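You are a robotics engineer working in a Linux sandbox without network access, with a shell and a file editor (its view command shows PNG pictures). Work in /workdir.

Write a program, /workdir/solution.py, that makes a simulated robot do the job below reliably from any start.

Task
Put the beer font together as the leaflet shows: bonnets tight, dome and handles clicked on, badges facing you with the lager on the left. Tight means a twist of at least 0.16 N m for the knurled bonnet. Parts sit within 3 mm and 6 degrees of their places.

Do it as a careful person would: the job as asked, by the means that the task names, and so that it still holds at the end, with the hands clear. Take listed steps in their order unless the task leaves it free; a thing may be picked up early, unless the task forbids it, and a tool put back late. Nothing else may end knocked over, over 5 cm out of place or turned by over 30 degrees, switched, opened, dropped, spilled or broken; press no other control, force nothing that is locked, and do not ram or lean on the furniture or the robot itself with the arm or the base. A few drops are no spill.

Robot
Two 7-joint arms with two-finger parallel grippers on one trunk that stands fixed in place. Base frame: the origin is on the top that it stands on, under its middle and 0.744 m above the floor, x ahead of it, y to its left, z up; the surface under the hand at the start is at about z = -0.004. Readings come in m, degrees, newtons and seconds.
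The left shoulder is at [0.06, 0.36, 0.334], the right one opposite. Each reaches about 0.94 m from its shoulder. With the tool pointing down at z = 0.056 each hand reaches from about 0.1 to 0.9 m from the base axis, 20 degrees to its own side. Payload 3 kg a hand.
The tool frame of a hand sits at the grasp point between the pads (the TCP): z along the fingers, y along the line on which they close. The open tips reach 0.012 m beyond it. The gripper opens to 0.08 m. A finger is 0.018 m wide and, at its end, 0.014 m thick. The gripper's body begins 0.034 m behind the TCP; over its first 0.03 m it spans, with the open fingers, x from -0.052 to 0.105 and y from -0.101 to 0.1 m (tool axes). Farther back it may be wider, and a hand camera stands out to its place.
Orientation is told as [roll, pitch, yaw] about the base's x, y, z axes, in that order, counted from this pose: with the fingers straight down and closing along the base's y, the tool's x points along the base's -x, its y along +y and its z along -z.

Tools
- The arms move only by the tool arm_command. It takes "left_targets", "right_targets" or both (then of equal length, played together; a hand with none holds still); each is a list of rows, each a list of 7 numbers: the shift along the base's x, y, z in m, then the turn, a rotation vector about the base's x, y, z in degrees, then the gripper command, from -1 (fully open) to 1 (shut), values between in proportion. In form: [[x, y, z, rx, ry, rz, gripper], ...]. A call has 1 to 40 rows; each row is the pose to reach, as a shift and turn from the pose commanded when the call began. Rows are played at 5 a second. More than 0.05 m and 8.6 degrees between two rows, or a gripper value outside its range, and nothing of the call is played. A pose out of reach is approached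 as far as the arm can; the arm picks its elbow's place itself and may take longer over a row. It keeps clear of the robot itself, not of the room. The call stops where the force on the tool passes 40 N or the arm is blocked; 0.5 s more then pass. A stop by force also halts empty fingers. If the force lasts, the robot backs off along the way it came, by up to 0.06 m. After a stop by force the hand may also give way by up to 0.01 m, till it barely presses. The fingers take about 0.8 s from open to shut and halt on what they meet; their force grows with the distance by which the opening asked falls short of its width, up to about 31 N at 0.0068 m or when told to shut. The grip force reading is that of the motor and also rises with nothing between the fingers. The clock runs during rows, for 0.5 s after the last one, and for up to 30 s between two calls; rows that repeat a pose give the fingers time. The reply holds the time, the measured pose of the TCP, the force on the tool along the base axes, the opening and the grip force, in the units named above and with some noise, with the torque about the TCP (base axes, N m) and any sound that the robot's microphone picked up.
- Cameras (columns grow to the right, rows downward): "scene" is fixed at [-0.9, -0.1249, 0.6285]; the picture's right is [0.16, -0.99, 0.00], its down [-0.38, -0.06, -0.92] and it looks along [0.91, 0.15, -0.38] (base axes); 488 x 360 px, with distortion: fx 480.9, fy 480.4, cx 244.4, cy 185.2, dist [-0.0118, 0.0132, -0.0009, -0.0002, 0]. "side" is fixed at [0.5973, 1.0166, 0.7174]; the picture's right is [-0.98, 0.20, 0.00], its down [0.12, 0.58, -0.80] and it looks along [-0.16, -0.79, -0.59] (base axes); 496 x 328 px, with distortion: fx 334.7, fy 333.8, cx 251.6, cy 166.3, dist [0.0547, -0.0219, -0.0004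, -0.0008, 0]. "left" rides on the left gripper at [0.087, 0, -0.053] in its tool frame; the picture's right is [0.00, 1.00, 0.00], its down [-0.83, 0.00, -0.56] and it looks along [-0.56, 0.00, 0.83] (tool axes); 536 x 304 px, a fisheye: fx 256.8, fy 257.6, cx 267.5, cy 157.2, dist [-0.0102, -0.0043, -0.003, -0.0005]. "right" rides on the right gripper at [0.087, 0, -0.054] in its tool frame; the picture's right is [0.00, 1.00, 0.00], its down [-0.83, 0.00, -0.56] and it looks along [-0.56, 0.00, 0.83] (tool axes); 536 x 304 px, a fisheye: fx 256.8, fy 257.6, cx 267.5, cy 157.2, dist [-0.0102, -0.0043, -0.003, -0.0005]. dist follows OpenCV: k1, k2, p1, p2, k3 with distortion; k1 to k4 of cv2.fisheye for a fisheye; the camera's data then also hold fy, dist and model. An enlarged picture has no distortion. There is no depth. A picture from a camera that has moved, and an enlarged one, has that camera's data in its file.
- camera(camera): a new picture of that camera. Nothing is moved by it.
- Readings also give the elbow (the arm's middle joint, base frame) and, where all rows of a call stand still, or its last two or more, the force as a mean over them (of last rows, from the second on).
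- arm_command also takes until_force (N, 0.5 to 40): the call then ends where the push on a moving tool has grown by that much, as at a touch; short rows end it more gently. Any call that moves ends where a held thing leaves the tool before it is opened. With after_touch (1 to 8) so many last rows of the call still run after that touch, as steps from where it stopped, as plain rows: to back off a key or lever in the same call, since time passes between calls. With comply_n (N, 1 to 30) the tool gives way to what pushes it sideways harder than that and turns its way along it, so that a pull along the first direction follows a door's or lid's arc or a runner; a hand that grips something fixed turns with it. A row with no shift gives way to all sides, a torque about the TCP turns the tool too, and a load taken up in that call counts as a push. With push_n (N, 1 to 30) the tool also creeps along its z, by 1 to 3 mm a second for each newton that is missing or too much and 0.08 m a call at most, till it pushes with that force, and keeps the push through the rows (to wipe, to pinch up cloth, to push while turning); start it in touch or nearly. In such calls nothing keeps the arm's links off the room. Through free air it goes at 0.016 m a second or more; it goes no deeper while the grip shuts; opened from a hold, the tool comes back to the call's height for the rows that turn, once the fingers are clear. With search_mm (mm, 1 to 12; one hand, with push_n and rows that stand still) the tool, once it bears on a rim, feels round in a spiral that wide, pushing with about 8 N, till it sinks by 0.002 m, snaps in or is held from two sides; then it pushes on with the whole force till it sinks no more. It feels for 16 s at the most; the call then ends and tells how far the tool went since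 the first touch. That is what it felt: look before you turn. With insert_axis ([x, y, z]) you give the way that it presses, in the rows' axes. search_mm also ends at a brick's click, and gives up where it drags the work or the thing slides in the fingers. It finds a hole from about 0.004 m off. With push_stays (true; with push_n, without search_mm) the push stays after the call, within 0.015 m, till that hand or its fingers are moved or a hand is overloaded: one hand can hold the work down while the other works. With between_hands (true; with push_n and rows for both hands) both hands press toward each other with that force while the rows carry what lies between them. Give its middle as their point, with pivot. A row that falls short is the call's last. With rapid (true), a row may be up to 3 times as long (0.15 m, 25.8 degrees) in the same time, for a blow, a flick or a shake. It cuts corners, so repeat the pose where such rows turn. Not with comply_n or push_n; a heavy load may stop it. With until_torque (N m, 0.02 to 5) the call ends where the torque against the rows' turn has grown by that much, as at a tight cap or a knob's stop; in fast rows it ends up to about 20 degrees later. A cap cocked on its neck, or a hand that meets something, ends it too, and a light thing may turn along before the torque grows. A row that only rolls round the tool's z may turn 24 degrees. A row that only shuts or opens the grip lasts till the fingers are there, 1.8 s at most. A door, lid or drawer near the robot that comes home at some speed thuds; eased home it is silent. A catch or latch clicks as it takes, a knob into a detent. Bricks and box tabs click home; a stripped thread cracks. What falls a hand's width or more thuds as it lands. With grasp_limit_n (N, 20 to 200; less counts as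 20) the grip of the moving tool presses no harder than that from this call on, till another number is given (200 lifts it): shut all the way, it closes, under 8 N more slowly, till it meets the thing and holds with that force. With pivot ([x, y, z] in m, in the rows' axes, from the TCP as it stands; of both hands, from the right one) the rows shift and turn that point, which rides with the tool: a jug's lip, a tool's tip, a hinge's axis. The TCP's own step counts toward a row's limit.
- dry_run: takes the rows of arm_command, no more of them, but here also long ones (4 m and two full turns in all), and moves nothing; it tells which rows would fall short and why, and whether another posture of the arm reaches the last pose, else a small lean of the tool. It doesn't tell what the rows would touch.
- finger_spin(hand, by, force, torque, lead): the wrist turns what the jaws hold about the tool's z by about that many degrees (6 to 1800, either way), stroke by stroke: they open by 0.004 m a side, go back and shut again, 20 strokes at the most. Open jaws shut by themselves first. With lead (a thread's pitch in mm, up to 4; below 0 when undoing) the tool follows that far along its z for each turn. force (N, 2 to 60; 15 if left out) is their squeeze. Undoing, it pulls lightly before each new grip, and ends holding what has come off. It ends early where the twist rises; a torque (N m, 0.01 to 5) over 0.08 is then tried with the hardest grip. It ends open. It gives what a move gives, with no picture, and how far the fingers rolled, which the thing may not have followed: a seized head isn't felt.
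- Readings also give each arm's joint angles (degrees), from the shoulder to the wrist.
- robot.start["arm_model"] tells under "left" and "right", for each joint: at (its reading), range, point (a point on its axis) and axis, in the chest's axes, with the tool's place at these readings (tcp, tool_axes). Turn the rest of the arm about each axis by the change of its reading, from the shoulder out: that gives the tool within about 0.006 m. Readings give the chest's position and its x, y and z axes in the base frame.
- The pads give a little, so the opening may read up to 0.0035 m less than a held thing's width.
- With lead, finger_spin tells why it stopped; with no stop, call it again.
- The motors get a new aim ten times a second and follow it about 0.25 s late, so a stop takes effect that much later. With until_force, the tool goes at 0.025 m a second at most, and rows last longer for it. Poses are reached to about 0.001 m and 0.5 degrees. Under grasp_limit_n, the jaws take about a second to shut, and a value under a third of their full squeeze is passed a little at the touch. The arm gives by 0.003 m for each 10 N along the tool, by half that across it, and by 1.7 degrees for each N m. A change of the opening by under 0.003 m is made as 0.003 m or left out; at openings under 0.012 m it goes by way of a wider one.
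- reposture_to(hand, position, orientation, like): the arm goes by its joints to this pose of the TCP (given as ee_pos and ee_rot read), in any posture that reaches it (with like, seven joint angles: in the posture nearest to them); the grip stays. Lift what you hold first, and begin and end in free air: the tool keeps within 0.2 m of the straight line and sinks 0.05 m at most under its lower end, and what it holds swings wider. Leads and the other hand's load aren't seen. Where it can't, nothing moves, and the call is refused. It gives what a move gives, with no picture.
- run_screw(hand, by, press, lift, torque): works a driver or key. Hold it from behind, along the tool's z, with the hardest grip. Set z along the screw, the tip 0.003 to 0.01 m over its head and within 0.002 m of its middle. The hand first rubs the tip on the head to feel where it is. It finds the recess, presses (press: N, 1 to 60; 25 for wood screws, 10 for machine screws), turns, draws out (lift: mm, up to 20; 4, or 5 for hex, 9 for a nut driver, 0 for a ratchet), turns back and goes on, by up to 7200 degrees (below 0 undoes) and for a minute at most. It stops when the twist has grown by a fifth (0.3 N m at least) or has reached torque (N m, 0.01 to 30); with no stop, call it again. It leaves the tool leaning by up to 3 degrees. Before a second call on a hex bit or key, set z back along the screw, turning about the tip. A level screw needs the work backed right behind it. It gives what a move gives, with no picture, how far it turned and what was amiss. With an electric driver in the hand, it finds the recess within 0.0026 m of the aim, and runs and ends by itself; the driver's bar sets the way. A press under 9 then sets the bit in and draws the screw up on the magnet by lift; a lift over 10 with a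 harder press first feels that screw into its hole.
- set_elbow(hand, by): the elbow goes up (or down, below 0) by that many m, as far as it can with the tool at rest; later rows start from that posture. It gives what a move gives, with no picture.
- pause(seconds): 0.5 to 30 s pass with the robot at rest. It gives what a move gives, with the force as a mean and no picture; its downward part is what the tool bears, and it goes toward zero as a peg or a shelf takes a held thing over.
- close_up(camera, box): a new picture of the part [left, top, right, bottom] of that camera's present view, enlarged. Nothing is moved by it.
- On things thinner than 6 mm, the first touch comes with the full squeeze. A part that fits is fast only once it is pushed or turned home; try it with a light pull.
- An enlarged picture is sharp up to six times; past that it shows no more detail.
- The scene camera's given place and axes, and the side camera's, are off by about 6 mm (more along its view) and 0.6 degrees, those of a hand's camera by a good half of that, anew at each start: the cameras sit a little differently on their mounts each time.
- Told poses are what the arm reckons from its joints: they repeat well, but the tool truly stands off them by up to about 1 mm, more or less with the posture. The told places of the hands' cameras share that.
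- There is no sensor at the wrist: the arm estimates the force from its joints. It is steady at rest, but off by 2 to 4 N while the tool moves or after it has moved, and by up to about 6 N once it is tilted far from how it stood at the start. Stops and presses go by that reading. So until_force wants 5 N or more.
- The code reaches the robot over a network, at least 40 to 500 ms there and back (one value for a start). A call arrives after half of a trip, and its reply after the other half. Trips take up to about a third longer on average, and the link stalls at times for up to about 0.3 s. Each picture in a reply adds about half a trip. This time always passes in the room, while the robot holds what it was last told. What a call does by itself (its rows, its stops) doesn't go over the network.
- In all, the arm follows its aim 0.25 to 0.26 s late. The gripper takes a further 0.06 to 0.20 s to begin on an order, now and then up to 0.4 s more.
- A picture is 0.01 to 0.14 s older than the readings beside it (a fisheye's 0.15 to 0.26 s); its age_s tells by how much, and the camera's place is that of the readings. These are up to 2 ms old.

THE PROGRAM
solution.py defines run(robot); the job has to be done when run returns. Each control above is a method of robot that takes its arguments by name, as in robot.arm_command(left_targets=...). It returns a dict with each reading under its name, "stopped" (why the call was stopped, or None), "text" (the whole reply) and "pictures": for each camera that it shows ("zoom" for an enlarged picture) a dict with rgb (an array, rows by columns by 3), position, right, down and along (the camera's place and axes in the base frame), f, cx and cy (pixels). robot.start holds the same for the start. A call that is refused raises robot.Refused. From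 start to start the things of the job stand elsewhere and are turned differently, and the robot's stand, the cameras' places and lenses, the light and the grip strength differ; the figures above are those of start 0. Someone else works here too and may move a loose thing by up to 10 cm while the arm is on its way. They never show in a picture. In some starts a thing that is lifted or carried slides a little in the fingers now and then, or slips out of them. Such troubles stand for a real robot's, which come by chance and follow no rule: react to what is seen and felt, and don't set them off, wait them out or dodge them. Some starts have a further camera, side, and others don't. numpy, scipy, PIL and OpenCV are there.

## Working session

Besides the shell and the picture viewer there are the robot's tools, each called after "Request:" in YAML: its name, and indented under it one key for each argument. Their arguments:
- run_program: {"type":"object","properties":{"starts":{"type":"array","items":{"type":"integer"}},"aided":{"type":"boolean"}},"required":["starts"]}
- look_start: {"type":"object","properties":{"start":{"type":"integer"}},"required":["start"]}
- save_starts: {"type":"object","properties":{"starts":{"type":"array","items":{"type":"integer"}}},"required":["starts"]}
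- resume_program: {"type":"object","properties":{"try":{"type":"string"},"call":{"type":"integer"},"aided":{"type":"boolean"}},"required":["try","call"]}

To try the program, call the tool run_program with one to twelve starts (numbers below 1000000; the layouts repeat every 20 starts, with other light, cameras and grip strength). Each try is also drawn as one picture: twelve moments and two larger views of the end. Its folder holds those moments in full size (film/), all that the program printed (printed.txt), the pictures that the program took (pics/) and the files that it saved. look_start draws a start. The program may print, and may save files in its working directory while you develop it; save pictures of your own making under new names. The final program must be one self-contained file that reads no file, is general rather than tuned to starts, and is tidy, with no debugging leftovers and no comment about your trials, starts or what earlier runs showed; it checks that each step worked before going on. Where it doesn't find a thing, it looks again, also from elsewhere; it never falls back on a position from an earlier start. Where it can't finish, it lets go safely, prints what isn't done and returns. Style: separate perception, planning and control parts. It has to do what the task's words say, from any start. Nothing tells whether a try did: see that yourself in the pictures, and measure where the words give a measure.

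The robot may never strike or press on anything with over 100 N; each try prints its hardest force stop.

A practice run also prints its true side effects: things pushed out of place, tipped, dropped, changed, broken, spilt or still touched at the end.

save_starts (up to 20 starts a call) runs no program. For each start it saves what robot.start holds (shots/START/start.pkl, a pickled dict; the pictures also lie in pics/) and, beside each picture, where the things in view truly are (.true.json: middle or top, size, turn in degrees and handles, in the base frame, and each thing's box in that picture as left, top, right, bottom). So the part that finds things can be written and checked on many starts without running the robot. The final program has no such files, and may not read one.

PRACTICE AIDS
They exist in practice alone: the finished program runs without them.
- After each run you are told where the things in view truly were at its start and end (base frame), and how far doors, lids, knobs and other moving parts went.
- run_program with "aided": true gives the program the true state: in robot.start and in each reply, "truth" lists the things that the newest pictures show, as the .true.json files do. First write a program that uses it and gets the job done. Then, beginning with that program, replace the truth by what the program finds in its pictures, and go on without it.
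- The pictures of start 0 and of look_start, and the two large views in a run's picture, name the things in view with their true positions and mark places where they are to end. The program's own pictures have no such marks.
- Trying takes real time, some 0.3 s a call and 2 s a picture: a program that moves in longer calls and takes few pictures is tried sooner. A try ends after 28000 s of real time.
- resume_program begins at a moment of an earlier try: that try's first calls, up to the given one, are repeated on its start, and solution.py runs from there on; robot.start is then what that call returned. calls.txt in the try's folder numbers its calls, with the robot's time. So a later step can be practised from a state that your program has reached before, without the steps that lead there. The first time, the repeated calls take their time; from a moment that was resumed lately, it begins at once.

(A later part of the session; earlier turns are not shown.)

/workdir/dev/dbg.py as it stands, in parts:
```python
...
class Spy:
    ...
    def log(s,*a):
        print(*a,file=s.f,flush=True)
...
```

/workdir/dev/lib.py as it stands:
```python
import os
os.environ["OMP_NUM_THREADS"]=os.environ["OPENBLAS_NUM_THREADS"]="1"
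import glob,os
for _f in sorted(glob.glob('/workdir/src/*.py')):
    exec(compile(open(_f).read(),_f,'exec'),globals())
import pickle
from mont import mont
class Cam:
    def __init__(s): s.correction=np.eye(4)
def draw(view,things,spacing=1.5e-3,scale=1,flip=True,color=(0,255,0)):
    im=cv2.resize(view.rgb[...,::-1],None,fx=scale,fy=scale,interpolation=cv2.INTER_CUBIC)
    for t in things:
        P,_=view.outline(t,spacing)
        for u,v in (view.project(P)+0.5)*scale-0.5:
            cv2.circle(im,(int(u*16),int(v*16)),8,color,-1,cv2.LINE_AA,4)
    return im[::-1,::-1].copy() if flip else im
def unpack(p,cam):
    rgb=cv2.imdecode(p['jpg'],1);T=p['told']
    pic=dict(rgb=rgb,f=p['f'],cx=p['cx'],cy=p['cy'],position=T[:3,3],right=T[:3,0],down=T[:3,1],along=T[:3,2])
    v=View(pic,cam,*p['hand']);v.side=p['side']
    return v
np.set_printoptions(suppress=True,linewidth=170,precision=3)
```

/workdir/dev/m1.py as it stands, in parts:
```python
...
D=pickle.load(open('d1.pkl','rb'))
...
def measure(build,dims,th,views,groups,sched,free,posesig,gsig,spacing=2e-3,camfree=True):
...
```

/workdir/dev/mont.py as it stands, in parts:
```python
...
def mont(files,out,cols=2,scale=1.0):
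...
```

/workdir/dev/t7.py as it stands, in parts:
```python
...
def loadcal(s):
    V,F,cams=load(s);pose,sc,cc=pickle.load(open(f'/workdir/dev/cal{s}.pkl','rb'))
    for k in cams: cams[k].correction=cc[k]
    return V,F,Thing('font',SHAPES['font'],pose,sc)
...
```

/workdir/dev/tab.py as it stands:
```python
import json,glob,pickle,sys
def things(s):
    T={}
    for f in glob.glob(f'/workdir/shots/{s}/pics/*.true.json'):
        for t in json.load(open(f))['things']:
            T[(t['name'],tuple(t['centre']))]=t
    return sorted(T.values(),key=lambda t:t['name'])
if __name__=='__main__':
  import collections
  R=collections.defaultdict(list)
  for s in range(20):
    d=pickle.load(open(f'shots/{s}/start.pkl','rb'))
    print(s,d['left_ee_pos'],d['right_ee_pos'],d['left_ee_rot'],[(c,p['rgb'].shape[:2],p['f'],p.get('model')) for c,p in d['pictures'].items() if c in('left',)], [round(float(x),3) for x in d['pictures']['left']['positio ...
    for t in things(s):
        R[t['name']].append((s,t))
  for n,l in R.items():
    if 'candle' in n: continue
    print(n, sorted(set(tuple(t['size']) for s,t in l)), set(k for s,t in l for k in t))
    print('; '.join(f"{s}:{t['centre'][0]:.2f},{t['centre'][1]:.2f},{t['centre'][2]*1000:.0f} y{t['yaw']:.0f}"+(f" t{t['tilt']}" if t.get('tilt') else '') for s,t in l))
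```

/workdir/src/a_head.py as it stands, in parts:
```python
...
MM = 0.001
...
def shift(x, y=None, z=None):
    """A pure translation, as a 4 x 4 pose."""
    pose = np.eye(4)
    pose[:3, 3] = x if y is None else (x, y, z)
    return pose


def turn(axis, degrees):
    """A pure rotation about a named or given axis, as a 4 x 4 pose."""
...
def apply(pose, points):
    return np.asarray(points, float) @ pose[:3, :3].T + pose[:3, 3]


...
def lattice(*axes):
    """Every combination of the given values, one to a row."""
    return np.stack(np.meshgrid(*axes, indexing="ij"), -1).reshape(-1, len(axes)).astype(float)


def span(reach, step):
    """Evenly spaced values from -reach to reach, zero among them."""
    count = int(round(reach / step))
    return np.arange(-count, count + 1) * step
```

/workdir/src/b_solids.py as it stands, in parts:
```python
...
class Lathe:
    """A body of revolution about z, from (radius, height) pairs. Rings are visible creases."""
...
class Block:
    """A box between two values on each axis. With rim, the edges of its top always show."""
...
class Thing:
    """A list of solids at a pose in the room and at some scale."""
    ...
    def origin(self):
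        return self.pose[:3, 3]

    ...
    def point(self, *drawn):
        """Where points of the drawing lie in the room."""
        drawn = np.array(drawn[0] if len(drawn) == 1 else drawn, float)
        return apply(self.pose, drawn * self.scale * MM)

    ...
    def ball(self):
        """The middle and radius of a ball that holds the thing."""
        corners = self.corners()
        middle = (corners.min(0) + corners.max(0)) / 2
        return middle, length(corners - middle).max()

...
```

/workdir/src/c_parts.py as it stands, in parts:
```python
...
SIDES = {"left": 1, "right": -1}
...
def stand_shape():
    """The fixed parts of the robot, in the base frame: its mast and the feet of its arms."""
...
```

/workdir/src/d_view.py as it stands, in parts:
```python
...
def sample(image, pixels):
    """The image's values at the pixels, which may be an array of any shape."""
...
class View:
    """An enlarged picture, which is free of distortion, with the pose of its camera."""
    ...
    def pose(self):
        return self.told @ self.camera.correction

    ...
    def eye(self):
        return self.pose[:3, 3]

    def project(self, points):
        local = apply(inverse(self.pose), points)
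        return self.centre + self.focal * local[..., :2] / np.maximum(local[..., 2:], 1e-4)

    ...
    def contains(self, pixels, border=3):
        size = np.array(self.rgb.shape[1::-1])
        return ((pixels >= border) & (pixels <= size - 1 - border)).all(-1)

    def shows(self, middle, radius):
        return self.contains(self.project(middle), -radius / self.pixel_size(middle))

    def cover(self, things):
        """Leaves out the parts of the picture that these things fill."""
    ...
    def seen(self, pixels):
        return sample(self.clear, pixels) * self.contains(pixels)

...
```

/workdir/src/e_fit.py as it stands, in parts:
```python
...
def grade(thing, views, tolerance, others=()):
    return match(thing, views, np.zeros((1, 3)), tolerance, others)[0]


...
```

View /workdir/v/a.png

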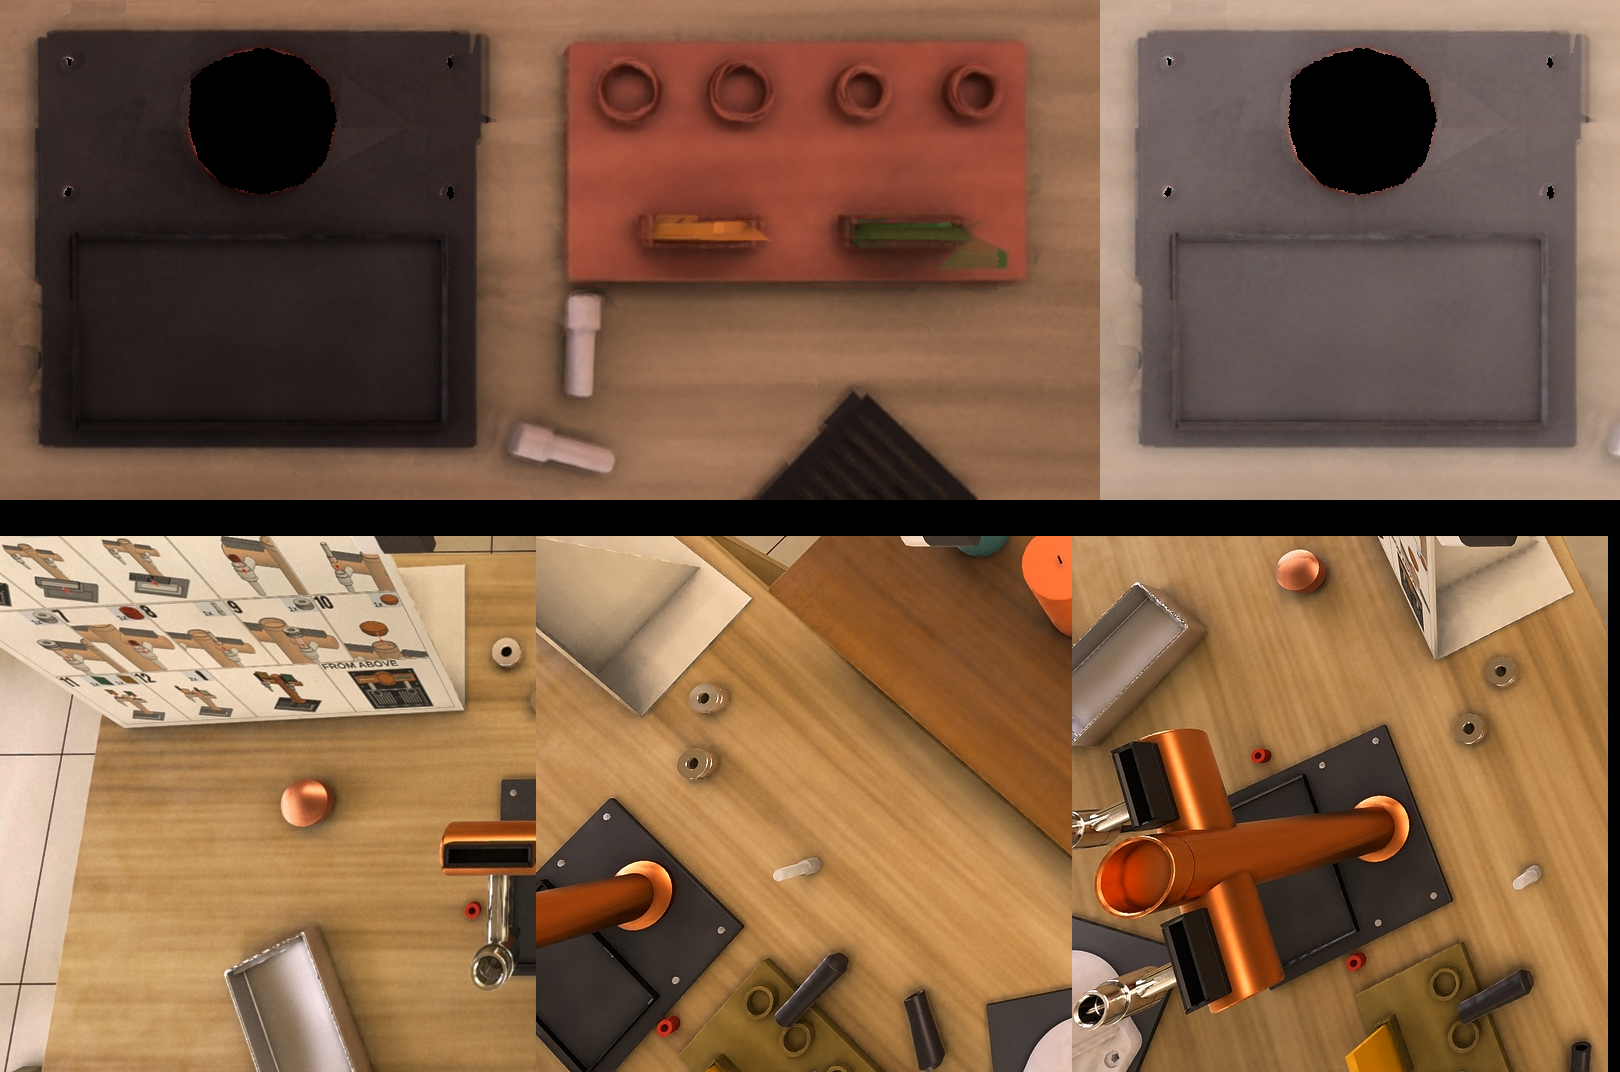

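```bash
cd /workdir/dev && cat > m4.py <<'EOF'
from m1 import measure,D
from t7 import *
from tab import things
V8,_,f8=loadcal(8);cams={v.side:v.camera for v in V8};s=f8.scale;z=f8.origin[2];ims=[]
def vw(i):
    v=View(D[i],cams[D[i]['side']],shift(0,0,3),0.08);return v
def part(name,build,dims,pose,V,sig,sc,r=1,sp=1e-3,show=-1,ds=2):
    th=Thing(name,build(dims),pose,sc);print(name,end=' ')
    V=[v for v in V if v.shows(*th.ball())]
    th,_=measure(build,dims,th,V,[0]*len(V),[(6e-3*r,1e-3,1e-5)]*3+[(3e-3*r,ds,1e-5)]*3+[(1.5e-3*r,ds,1e-5)]*3+[(0.7e-3*r,ds,1e-5)]*3,dims,np.maximum(sig,1e-7),[1e-4]*6,sp,False)
    print('   axis',th.axis,round(grade(th,V,sp/2),2))
    ims.append(draw(V[show],[th],sp,.75));return th
part('handle',lambda d:[Lathe([(d['r0'],0),(d['r0'],d['z1']),(d['r2'],d['z2']),(d['r3'],d['z3']),(0,d['z4'])],rings=[(d['r0'],d['z1']),(d['ri'],0)])],dict(r0=10.5,z1=18,r2=13,z2=63,r3=9,z3=70,z4=72,ri=7),shift(0.54,-0.246,0.008)@turn('z',115)@turn('y',87)@shift(0,0,-0.036*s),[vw(54),vw(55)],[.01,.01,.001,.05,.05,.3,0],s)
part('dome',lambda d:[Lathe([(20,0),(20,d['z0']),(d['r'],d['z0']),(d['r'],d['z1']),(d['r2'],22),(12,26.5),(0,28)],rings=[(d['r'],d['z1'])])],dict(r=26,z0=9,z1=16,r2=21),shift(0.316,0.273,z),[vw(61),vw(62)],[.01,.01,0,0,0,0,0],s)
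part('bonnet',lambda d:[Lathe([(d['r'],d['zb']),(d['r'],d['z0']),(d['r1'],d['z0']),(d['r1'],d['z1'])],rings=[(d['r1'],d['z1']),(d['ri'],d['z1']),(d['r'],d['z0'])])],dict(r=17,zb=0,z0=10,r1=16.5,z1=15,ri=7),shift(0.426,0.201,z),[vw(63)],[.01,.01,0,0,0,0,0],s)
for k in(0,5):
  V,_,f=loadcal(k);T=things(k);z=f.origin[2]
  for v in V: v.cover([Thing('f',f.solids[2:],f.pose,f.scale),Thing('s',stand_shape(),np.eye(4))])
  g=[t for t in T if 'grid' in t['name']][0];L=[t for t in T if 'leaflet' in t['name']][0]
  part('grid',lambda d:[Block((-d['a'],d['a']),(-d['b'],d['b']),(0,d['h'])),Lathe([(d['r'],4),(d['r'],d['z'])],[(d['r'],d['z'])])],dict(a=41,b=86,h=4,r=7.5,z=20),shift(*g['centre'][:2],z)@turn('z',g['yaw']+90),V,[.01,.01,0,0,0,.1,0],f.scale,1,3e-3,3)
  part('rack',lambda d:[Block((-d['a'],d['a']),(-d['b'],d['b']),(0,d['h']),True)]+[Lathe([(d[r],10),(d[r],d['z'])],[(d[r],d['z']),(d[r]-d['w'],d['z'])],shift(d['x'],d[y],0)) for r,y in(('r1','y1'),('r1','y2'),('r2','y3'),('r2','y4'))]+[Block((-35-d['sx'],-35+d['sx']),(y-d['sy'],y+d['sy']),(10,d['sz']),True) for y in(50,-50)],dict(a=60,b=115,h=10,r1=15,r2=13,z=20,w=3,x=35,y1=85,y2=29,y3=-31,y4=-86,sx=7.5,sy=30,sz=22),f.pose@shift(-0.02,-0.27,0),V,[.01,.01,0,0,0,.1,0],f.scale,1,3e-3,3)
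  part('leaflet',lambda d:[Block((0,d['x']),(-d['w'],d['w']),(0,1)),Block((0,1),(-d['w'],d['w']),(0,d['l']),pose=turn('y',d['a']/5))],dict(x=186,w=202,l=285,a=5*26.),shift(*L['centre'][:2],z)@turn('z',L['yaw']+90)@shift(-0.095,0,0),V,[.02,.02,0,0,0,.1,0],L['size'][0]/0.404,4,6e-3,2,30)
mont(ims,'../v/a.png',5)
EOF
python3 m4.py
```

```text
handle 0.0007 med 0.05 [ 557.07 -275.62    7.15] 121.53 0.9326 [-2.32 -2.72  1.02  0.05 -0.2   0.  ]
{'r0': 10.45, 'z1': 17.93, 'r2': 12.64, 'z2': 65.4, 'r3': 7.74, 'z3': 71.58, 'z4': 72.0, 'ri': 10.29}
   axis [-0.502  0.863  0.057] 0.54
dome 0.0007 med 0.083 [316.19 273.11  -2.74] -0.0 0.9326 [ 0.51 -0.36  1.11 -0.21 -0.11  0.09]
{'r': 25.99, 'z0': 19.02, 'z1': 19.14, 'r2': 21.0}
   axis [-0.  0.  1.] 0.74
bonnet 0.0007 med 0.059 [427.65 201.11  -2.74] 0.0 0.9326 [ 0.51 -0.36  1.11 -0.21 -0.11  0.09]
{'r': 16.63, 'zb': 1.04, 'z0': 12.12, 'r1': 17.14, 'z1': 12.16, 'ri': 7.0}
   axis [-0.  0.  1.] 0.58
grid 0.0007 med 0.151 [-59.45 150.61  -4.27] -79.9 1.0062 [-1.49 -2.36 -2.1   0.24  0.16 -0.01]
{'a': 41.07, 'b': 85.97, 'h': 3.34, 'r': 8.1, 'z': 19.35}
   axis [ 0. -0.  1.] 0.74
rack 0.0007 med 0.363 [120.24 -59.51  -4.27] -49.25 1.0062 [-1.49 -2.36 -2.1   0.24  0.16 -0.01]
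{'a': 59.73, 'b': 114.72, 'h': 8.01, 'r1': 15.79, 'r2': 13.28, 'z': 16.83, 'w': 3.81, 'x': 35.28, 'y1': 85.0, 'y2': 29.82, 'y3': -30.13, 'y4': -85.24, 'sx': 6.39, 'sy': 27.83, 'sz': 20.2}
   axis [0. 0. 1.] 0.43
leaflet 0.0028 med 0.218 [690.36 246.94  -4.27] -46.77 1.0025 [-1.49 -2.36 -2.1   0.24  0.16 -0.01]
{'x': 184.43, 'w': 203.43, 'l': 306.39, 'a': 125.88}
   axis [0. 0. 1.] 0.66
grid 0.0007 med 0.096 [ 228.78 -409.57   -6.81] -126.99 1.002 [-3.89 -2.14  0.9   0.1  -0.1  -0.06]
{'a': 40.94, 'b': 85.98, 'h': 3.28, 'r': 7.98, 'z': 19.16}
   axis [-0.  0.  1.] 0.72
rack 0.0007 med 0.286 [ 434.42 -381.97   -6.81] 6.42 1.002 [-3.89 -2.14  0.9   0.1  -0.1  -0.06]
{'a': 59.95, 'b': 114.78, 'h': 9.17, 'r1': 15.78, 'r2': 13.22, 'z': 17.15, 'w': 3.71, 'x': 35.04, 'y1': 84.9, 'y2': 29.86, 'y3': -30.17, 'y4': -85.24, 'sx': 6.78, 'sy': 28.89, 'sz': 23.59}
   axis [-0.  0.  1.] 0.53
leaflet 0.0028 med 0.649 [491.09 234.16  -6.81] 1.42 1.0223 [-3.89 -2.14  0.9   0.1  -0.1  -0.06]
{'x': 184.91, 'w': 202.0, 'l': 264.47, 'a': 142.4}
   axis [-0.  0.  1.] 0.52
```

View /workdir/v/a.png

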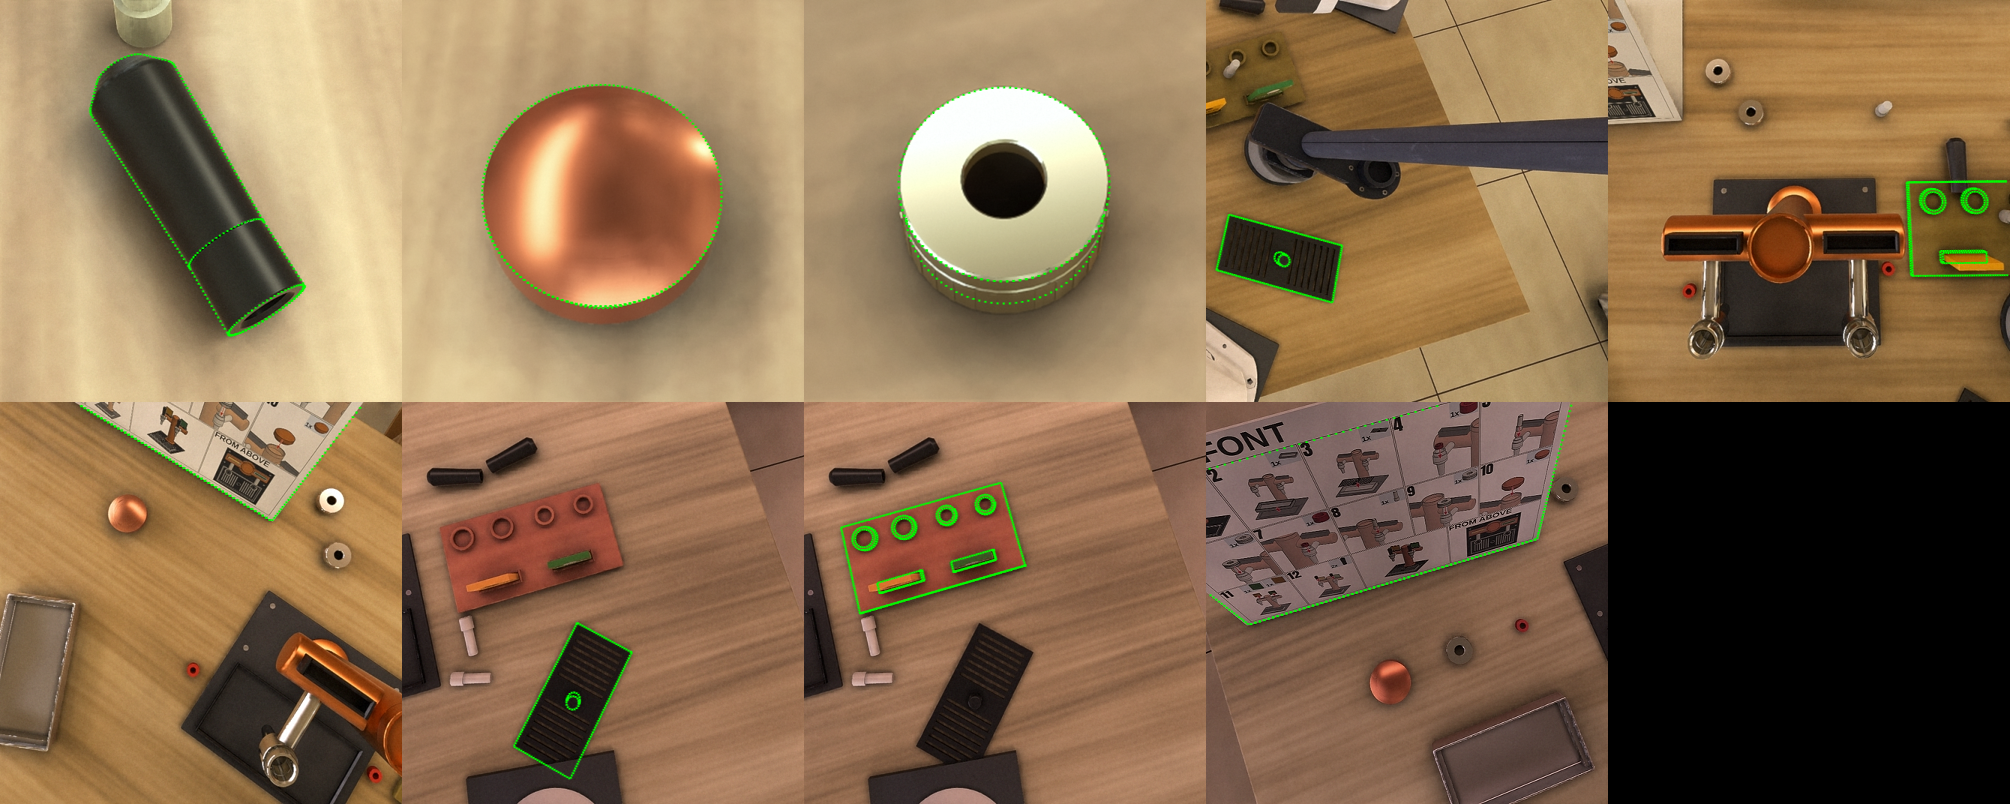

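```bash
cd /workdir/dev && cat > t8.py <<'EOF'
from tab import things
import numpy as np,collections
R=collections.defaultdict(list)
for s in range(20):
    T=things(s);tr=[t for t in T if 'tray' in t['name']]
    if not tr: continue
    sc=max(tr[0]['size'])/0.18
    for t in T: R[t['name']].append(np.array(t['size'])/sc*1e3)
for k,v in R.items(): print(k,np.mean(v,0).round(2))
EOF
python3 t8.py; python3 - <<'EOF'
s=open('m4.py').read()
a=s.index("part('handle'")
s=s[:a]+'''
part('dome',lambda d:[Lathe([(20,0),(20,10),(d['r'],10),(d['r'],d['z1']),(21,22),(12,26.5),(0,28)],rings=[(d['r'],d['z1'])])],dict(r=26,z1=16),shift(0.316,0.273,z),[vw(61),vw(62)],[.01,.01,0.002,0,0,0,0],s,0.4)
for i,p in((63,(0.426,0.201)),(64,(0.426,0.201))):
  part('bonnet',lambda d:[Lathe([(d['r'],0),(d['r'],d['z0']),(d['r1'],d['z0']),(d['r1'],d['z1'])],rings=[(d['r1'],d['z1']),(d['ri'],d['z1'])])],dict(r=17,z0=9,r1=16.5,z1=15,ri=7),shift(*p,z),[vw(i)],[.01,.01,0,0,0,0,0],s,0.4,ds=0.5)
mont(ims,'../v/a.png',5)
'''
open('m5.py','w').write(s.replace('sp,.75','sp,1.1'))
EOF
python3 m5.py
```

```text
black drip grid [172.06  82.06  20.11]
black tap handle [25.91 25.91 71.98]
copper dome cap [52.08 52.08 27.95]
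font leaflet [405.92 186.1  256.49]
green cider badge [52.08  8.04 57.87]
knurled bonnet [34.1  34.1  14.94]
pillar candle [62.28 62.28 95.31]
red seat seal [15.94 15.04  8.93]
steel drip tray [180.    90.    24.03]
white piston [16.13 16.13 50.04]
yellow lager badge [52.08  8.04 57.87]
dome 0.00028000000000000003 med 0.051 [316.02 273.28  -4.26] 0.0 0.9326 [ 0.51 -0.36  1.11 -0.21 -0.11  0.09]
{'r': 25.93, 'z1': 20.85}
   axis [0. 0. 1.] 0.66
bonnet 0.00028000000000000003 med 0.037 [426.85 201.24  -2.74] -0.0 0.9326 [ 0.51 -0.36  1.11 -0.21 -0.11  0.09]
{'r': 16.99, 'z0': 8.91, 'r1': 17.01, 'z1': 14.08, 'ri': 6.63}
   axis [0. 0. 1.] 0.52
bonnet 0.00028000000000000003 med 0.071 [426.52 201.14  -2.74] 0.0 0.9326 [ 0.51 -0.36  1.11 -0.21 -0.11  0.09]
{'r': 17.07, 'z0': 8.89, 'r1': 16.71, 'z1': 15.39, 'ri': 6.43}
   axis [-0. -0.  1.] 0.5
```

View /workdir/v/a.png

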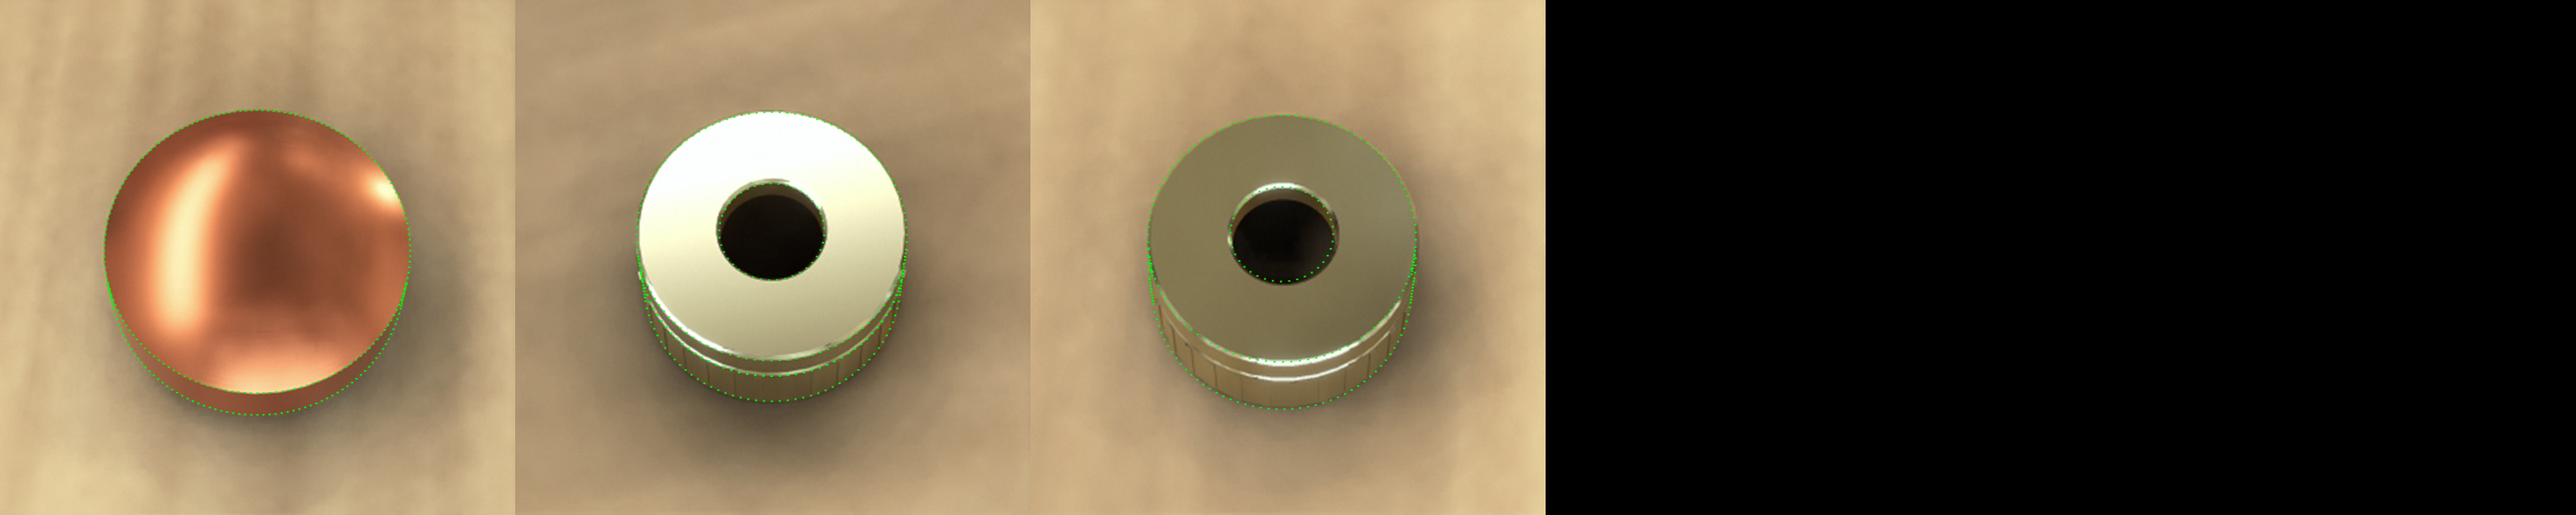

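```bash
cd /workdir/dev && cat > t8.py <<'EOF'
from t7 import *
from tab import things
import collections
R=collections.defaultdict(list)
for s in range(11):
    V,F,f=loadcal(s);T=things(s)
    for v in V: v.cover([Thing('f',f.solids[2:],f.pose,f.scale),Thing('s',stand_shape(),np.eye(4))])
    for side in SIDES:
        W=np.median([sample(x.rgb,x.project(apply(x.tool,np.array([(8.8,g*51.5,0) for g in(1,-1)])*MM)))[x.contains(x.project(apply(x.tool,np.array([(8.8,g*51.5,0) for g in(1,-1)])*MM)))][0] for x in F if x.side==side],0)
        def col(P):
            L=[sample(v.rgb,v.project(P))[v.seen(v.project(P))>.9] for v in V if v.side==side];L=np.vstack(L)
            return np.median(L,0)+5 if len(L) else None
        tab=col(f.point(lattice(span(250,20),span(400,20),[0])));W=W+5
        def add(n,c):
            if c is not None: R[n].append([np.log(c[0]/c[1]),np.log(c[1]/c[2]),np.log(c[0]/c[1]/W[0]*W[1]),np.log(c[1]/c[2]/W[1]*W[2]),c.max()/tab.max(),c.max(),c[2]/tab[2]])
        add('table',tab);add('white',W);add('plate',col(f.point(lattice([-100,0],[-70,70],[5]))));add('rack',col(apply(f.pose,[[-0.02,-0.27,0.01]])))
        for t in T:
            n=t['name'].split()[-1]+t['name'][:1];c=np.array(t['centre'])
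            if 'seal' in n: P=c+[[.006,0,.003],[-.006,0,.003],[0,.006,.003],[0,-.006,.003]]
            elif 'bonnet' in n: P=c+[[0,0,.006]]
            else: P=c+lattice(span(.002,.002),span(.002,.002),[0])
            add(n,col(P))
print('lnrg lngb | balanced | rel bright, abs, relblue')
for k,v in R.items():
    v=np.array(v);print(f'{k:9}',' '.join(f'[{a:.2f} {b:.2f} {c:.2f}]' for a,b,c in zip(v.min(0),np.median(v,0),v.max(0))))
EOF
python3 t8.py
```

```text
lnrg lngb | balanced | rel bright, abs, relblue
table     [0.08 0.22 0.32] [0.15 0.31 0.54] [0.10 0.19 0.34] [0.10 0.21 0.44] [1.00 1.00 1.00] [108.00 134.50 174.00] [1.00 1.00 1.00]
white     [-0.04 0.02 0.15] [-0.01 0.09 0.18] [-0.00 0.00 0.00] [-0.00 0.00 0.00] [1.07 1.32 1.54] [135.00 171.25 257.00] [1.55 1.96 2.74]
plate     [-0.02 0.05 0.22] [-0.04 0.09 0.18] [-0.03 0.04 0.09] [-0.10 0.00 0.09] [0.28 0.37 0.41] [38.50 47.00 63.00] [0.37 0.54 0.65]
rack      [0.17 0.37 0.70] [0.20 0.51 1.25] [0.17 0.33 0.56] [0.16 0.41 1.18] [0.63 0.97 1.26] [82.00 119.00 180.50] [0.41 0.55 0.91]
gridb     [-0.04 0.06 0.22] [-0.05 0.13 0.26] [-0.06 0.04 0.08] [-0.04 0.03 0.09] [0.10 0.26 0.33] [13.00 34.25 51.00] [0.15 0.36 0.51]
handleb   [-0.02 0.08 0.35] [-0.03 0.11 0.34] [-0.01 0.06 0.27] [-0.07 0.02 0.25] [0.21 0.31 0.65] [31.00 41.00 90.00] [0.22 0.44 0.92]
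capc      [0.54 0.62 0.80] [0.33 0.65 1.20] [0.52 0.59 0.76] [0.19 0.48 1.10] [0.70 0.82 1.03] [92.00 110.00 145.50] [0.23 0.34 0.63]
leafletf  [-0.06 0.05 0.21] [0.01 0.09 0.15] [-0.04 0.04 0.06] [-0.04 0.01 0.04] [0.79 1.04 1.38] [115.50 140.00 200.50] [1.11 1.58 2.23]
badgeg    [-0.60 -0.35 -0.07] [0.39 0.77 1.04] [-0.63 -0.36 -0.15] [0.41 0.69 0.95] [0.53 0.65 0.81] [66.50 93.00 102.00] [0.36 0.53 0.76]
bonnetk   [0.06 0.20 0.73] [0.06 0.29 0.83] [0.01 0.17 0.77] [-0.05 0.20 0.70] [0.07 0.16 0.39] [11.00 20.75 54.00] [0.09 0.16 0.49]
sealr     [0.97 1.19 1.47] [-0.18 0.08 0.55] [0.89 1.16 1.44] [-0.27 0.07 0.44] [0.85 1.01 1.60] [104.50 134.00 223.00] [0.30 0.45 0.69]
trays     [-0.08 0.07 0.26] [-0.04 0.19 0.33] [-0.04 0.06 0.11] [-0.10 0.07 0.22] [0.52 0.74 1.26] [71.50 92.00 172.00] [0.66 0.97 1.87]
pistonw   [-0.01 0.09 0.24] [0.02 0.14 0.29] [-0.02 0.06 0.17] [-0.06 0.04 0.18] [0.90 1.28 1.77] [131.50 168.00 242.00] [1.07 1.76 2.58]
badgey    [0.31 0.43 0.61] [0.76 1.52 3.00] [0.21 0.40 0.51] [0.71 1.47 2.89] [1.16 1.26 1.70] [133.00 179.25 224.00] [0.08 0.35 0.62]
candlep   [-0.55 0.08 0.77] [-0.01 0.38 0.71] [-0.56 0.06 0.65] [-0.07 0.27 0.64] [0.68 1.41 1.69] [118.00 206.75 259.00] [0.68 1.16 1.98]
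```

```bash
cd /workdir/dev && cat > t8.py <<'EOF'
from t7 import *
from m1 import D
for s in(8,7):
  V,F,f=loadcal(s)
  for v in V: v.cover([Thing('f',f.solids[2:],f.pose,f.scale),Thing('s',stand_shape(),np.eye(4))])
  for P in([0.56,-0.235,0],f.point(-200,0,0),f.point(-100,40,5)):
    P=np.array(P)+lattice(span(.003,.001),span(.003,.001),[0])
    print(s,[(v.side[0],v.k,int(sample(v.rgb,v.project(P))[:,0].mean())) for v in V if v.seen(v.project(P)).min()>.9])
    if s==8 and P[0,0]>.5:
      for i in(54,55): v=View(D[i],V[-1].camera,shift(0,0,3),.08);print(sample(v.rgb,v.project(P)).mean(0))
  print([round(v.rgb.mean()) for v in V],[round(v.rgb.mean()) for v in F])
print([round(D[i]['rgb'].mean()) for i in range(0,71,2)])
EOF
python3 t8.py
```

```text
8 [('l', 1, 134), ('r', 0, 147), ('r', 0, 151), ('r', 1, 145), ('r', 2, 169), ('r', 3, 173)]
[221.245 201.837 157.837]
[220.429 197.939 153.959]
8 [('l', 0, 98), ('l', 1, 88), ('l', 2, 82), ('l', 2, 99), ('l', 3, 94), ('r', 0, 109), ('r', 1, 105), ('r', 1, 110), ('r', 2, 99), ('r', 3, 92)]
8 [('l', 0, 39), ('l', 1, 32), ('l', 3, 37), ('r', 0, 40), ('r', 1, 34), ('r', 1, 36), ('r', 2, 34), ('r', 3, 37)]
[118, 114, 140, 128, 91, 127, 85, 97, 117, 108, 91, 118, 100, 104, 103, 101, 119, 114, 102, 113, 117, 93, 115, 113] [101, 129, 110, 97, 117, 92, 113, 78]
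7 [('l', 1, 59), ('r', 0, 84), ('r', 0, 86), ('r', 1, 107), ('r', 2, 90), ('r', 3, 59)]
7 [('l', 3, 132), ('r', 2, 110), ('r', 3, 111)]
7 [('l', 0, 39), ('l', 1, 34), ('l', 1, 35), ('l', 2, 41), ('l', 3, 46)]
[121, 105, 159, 106, 94, 147, 111, 104, 152, 104, 107, 127, 92, 93, 99, 101, 95, 103, 102, 104, 100, 107, 94, 98] [138, 143, 128, 129, 91, 112, 145, 115]
[129, 98, 173, 136, 124, 166, 131, 127, 163, 152, 116, 156, 140, 141, 145, 140, 108, 132, 140, 109, 159, 153, 97, 151, 149, 96, 145, 154, 191, 114, 135, 149, 146, 135, 141, 142]
```

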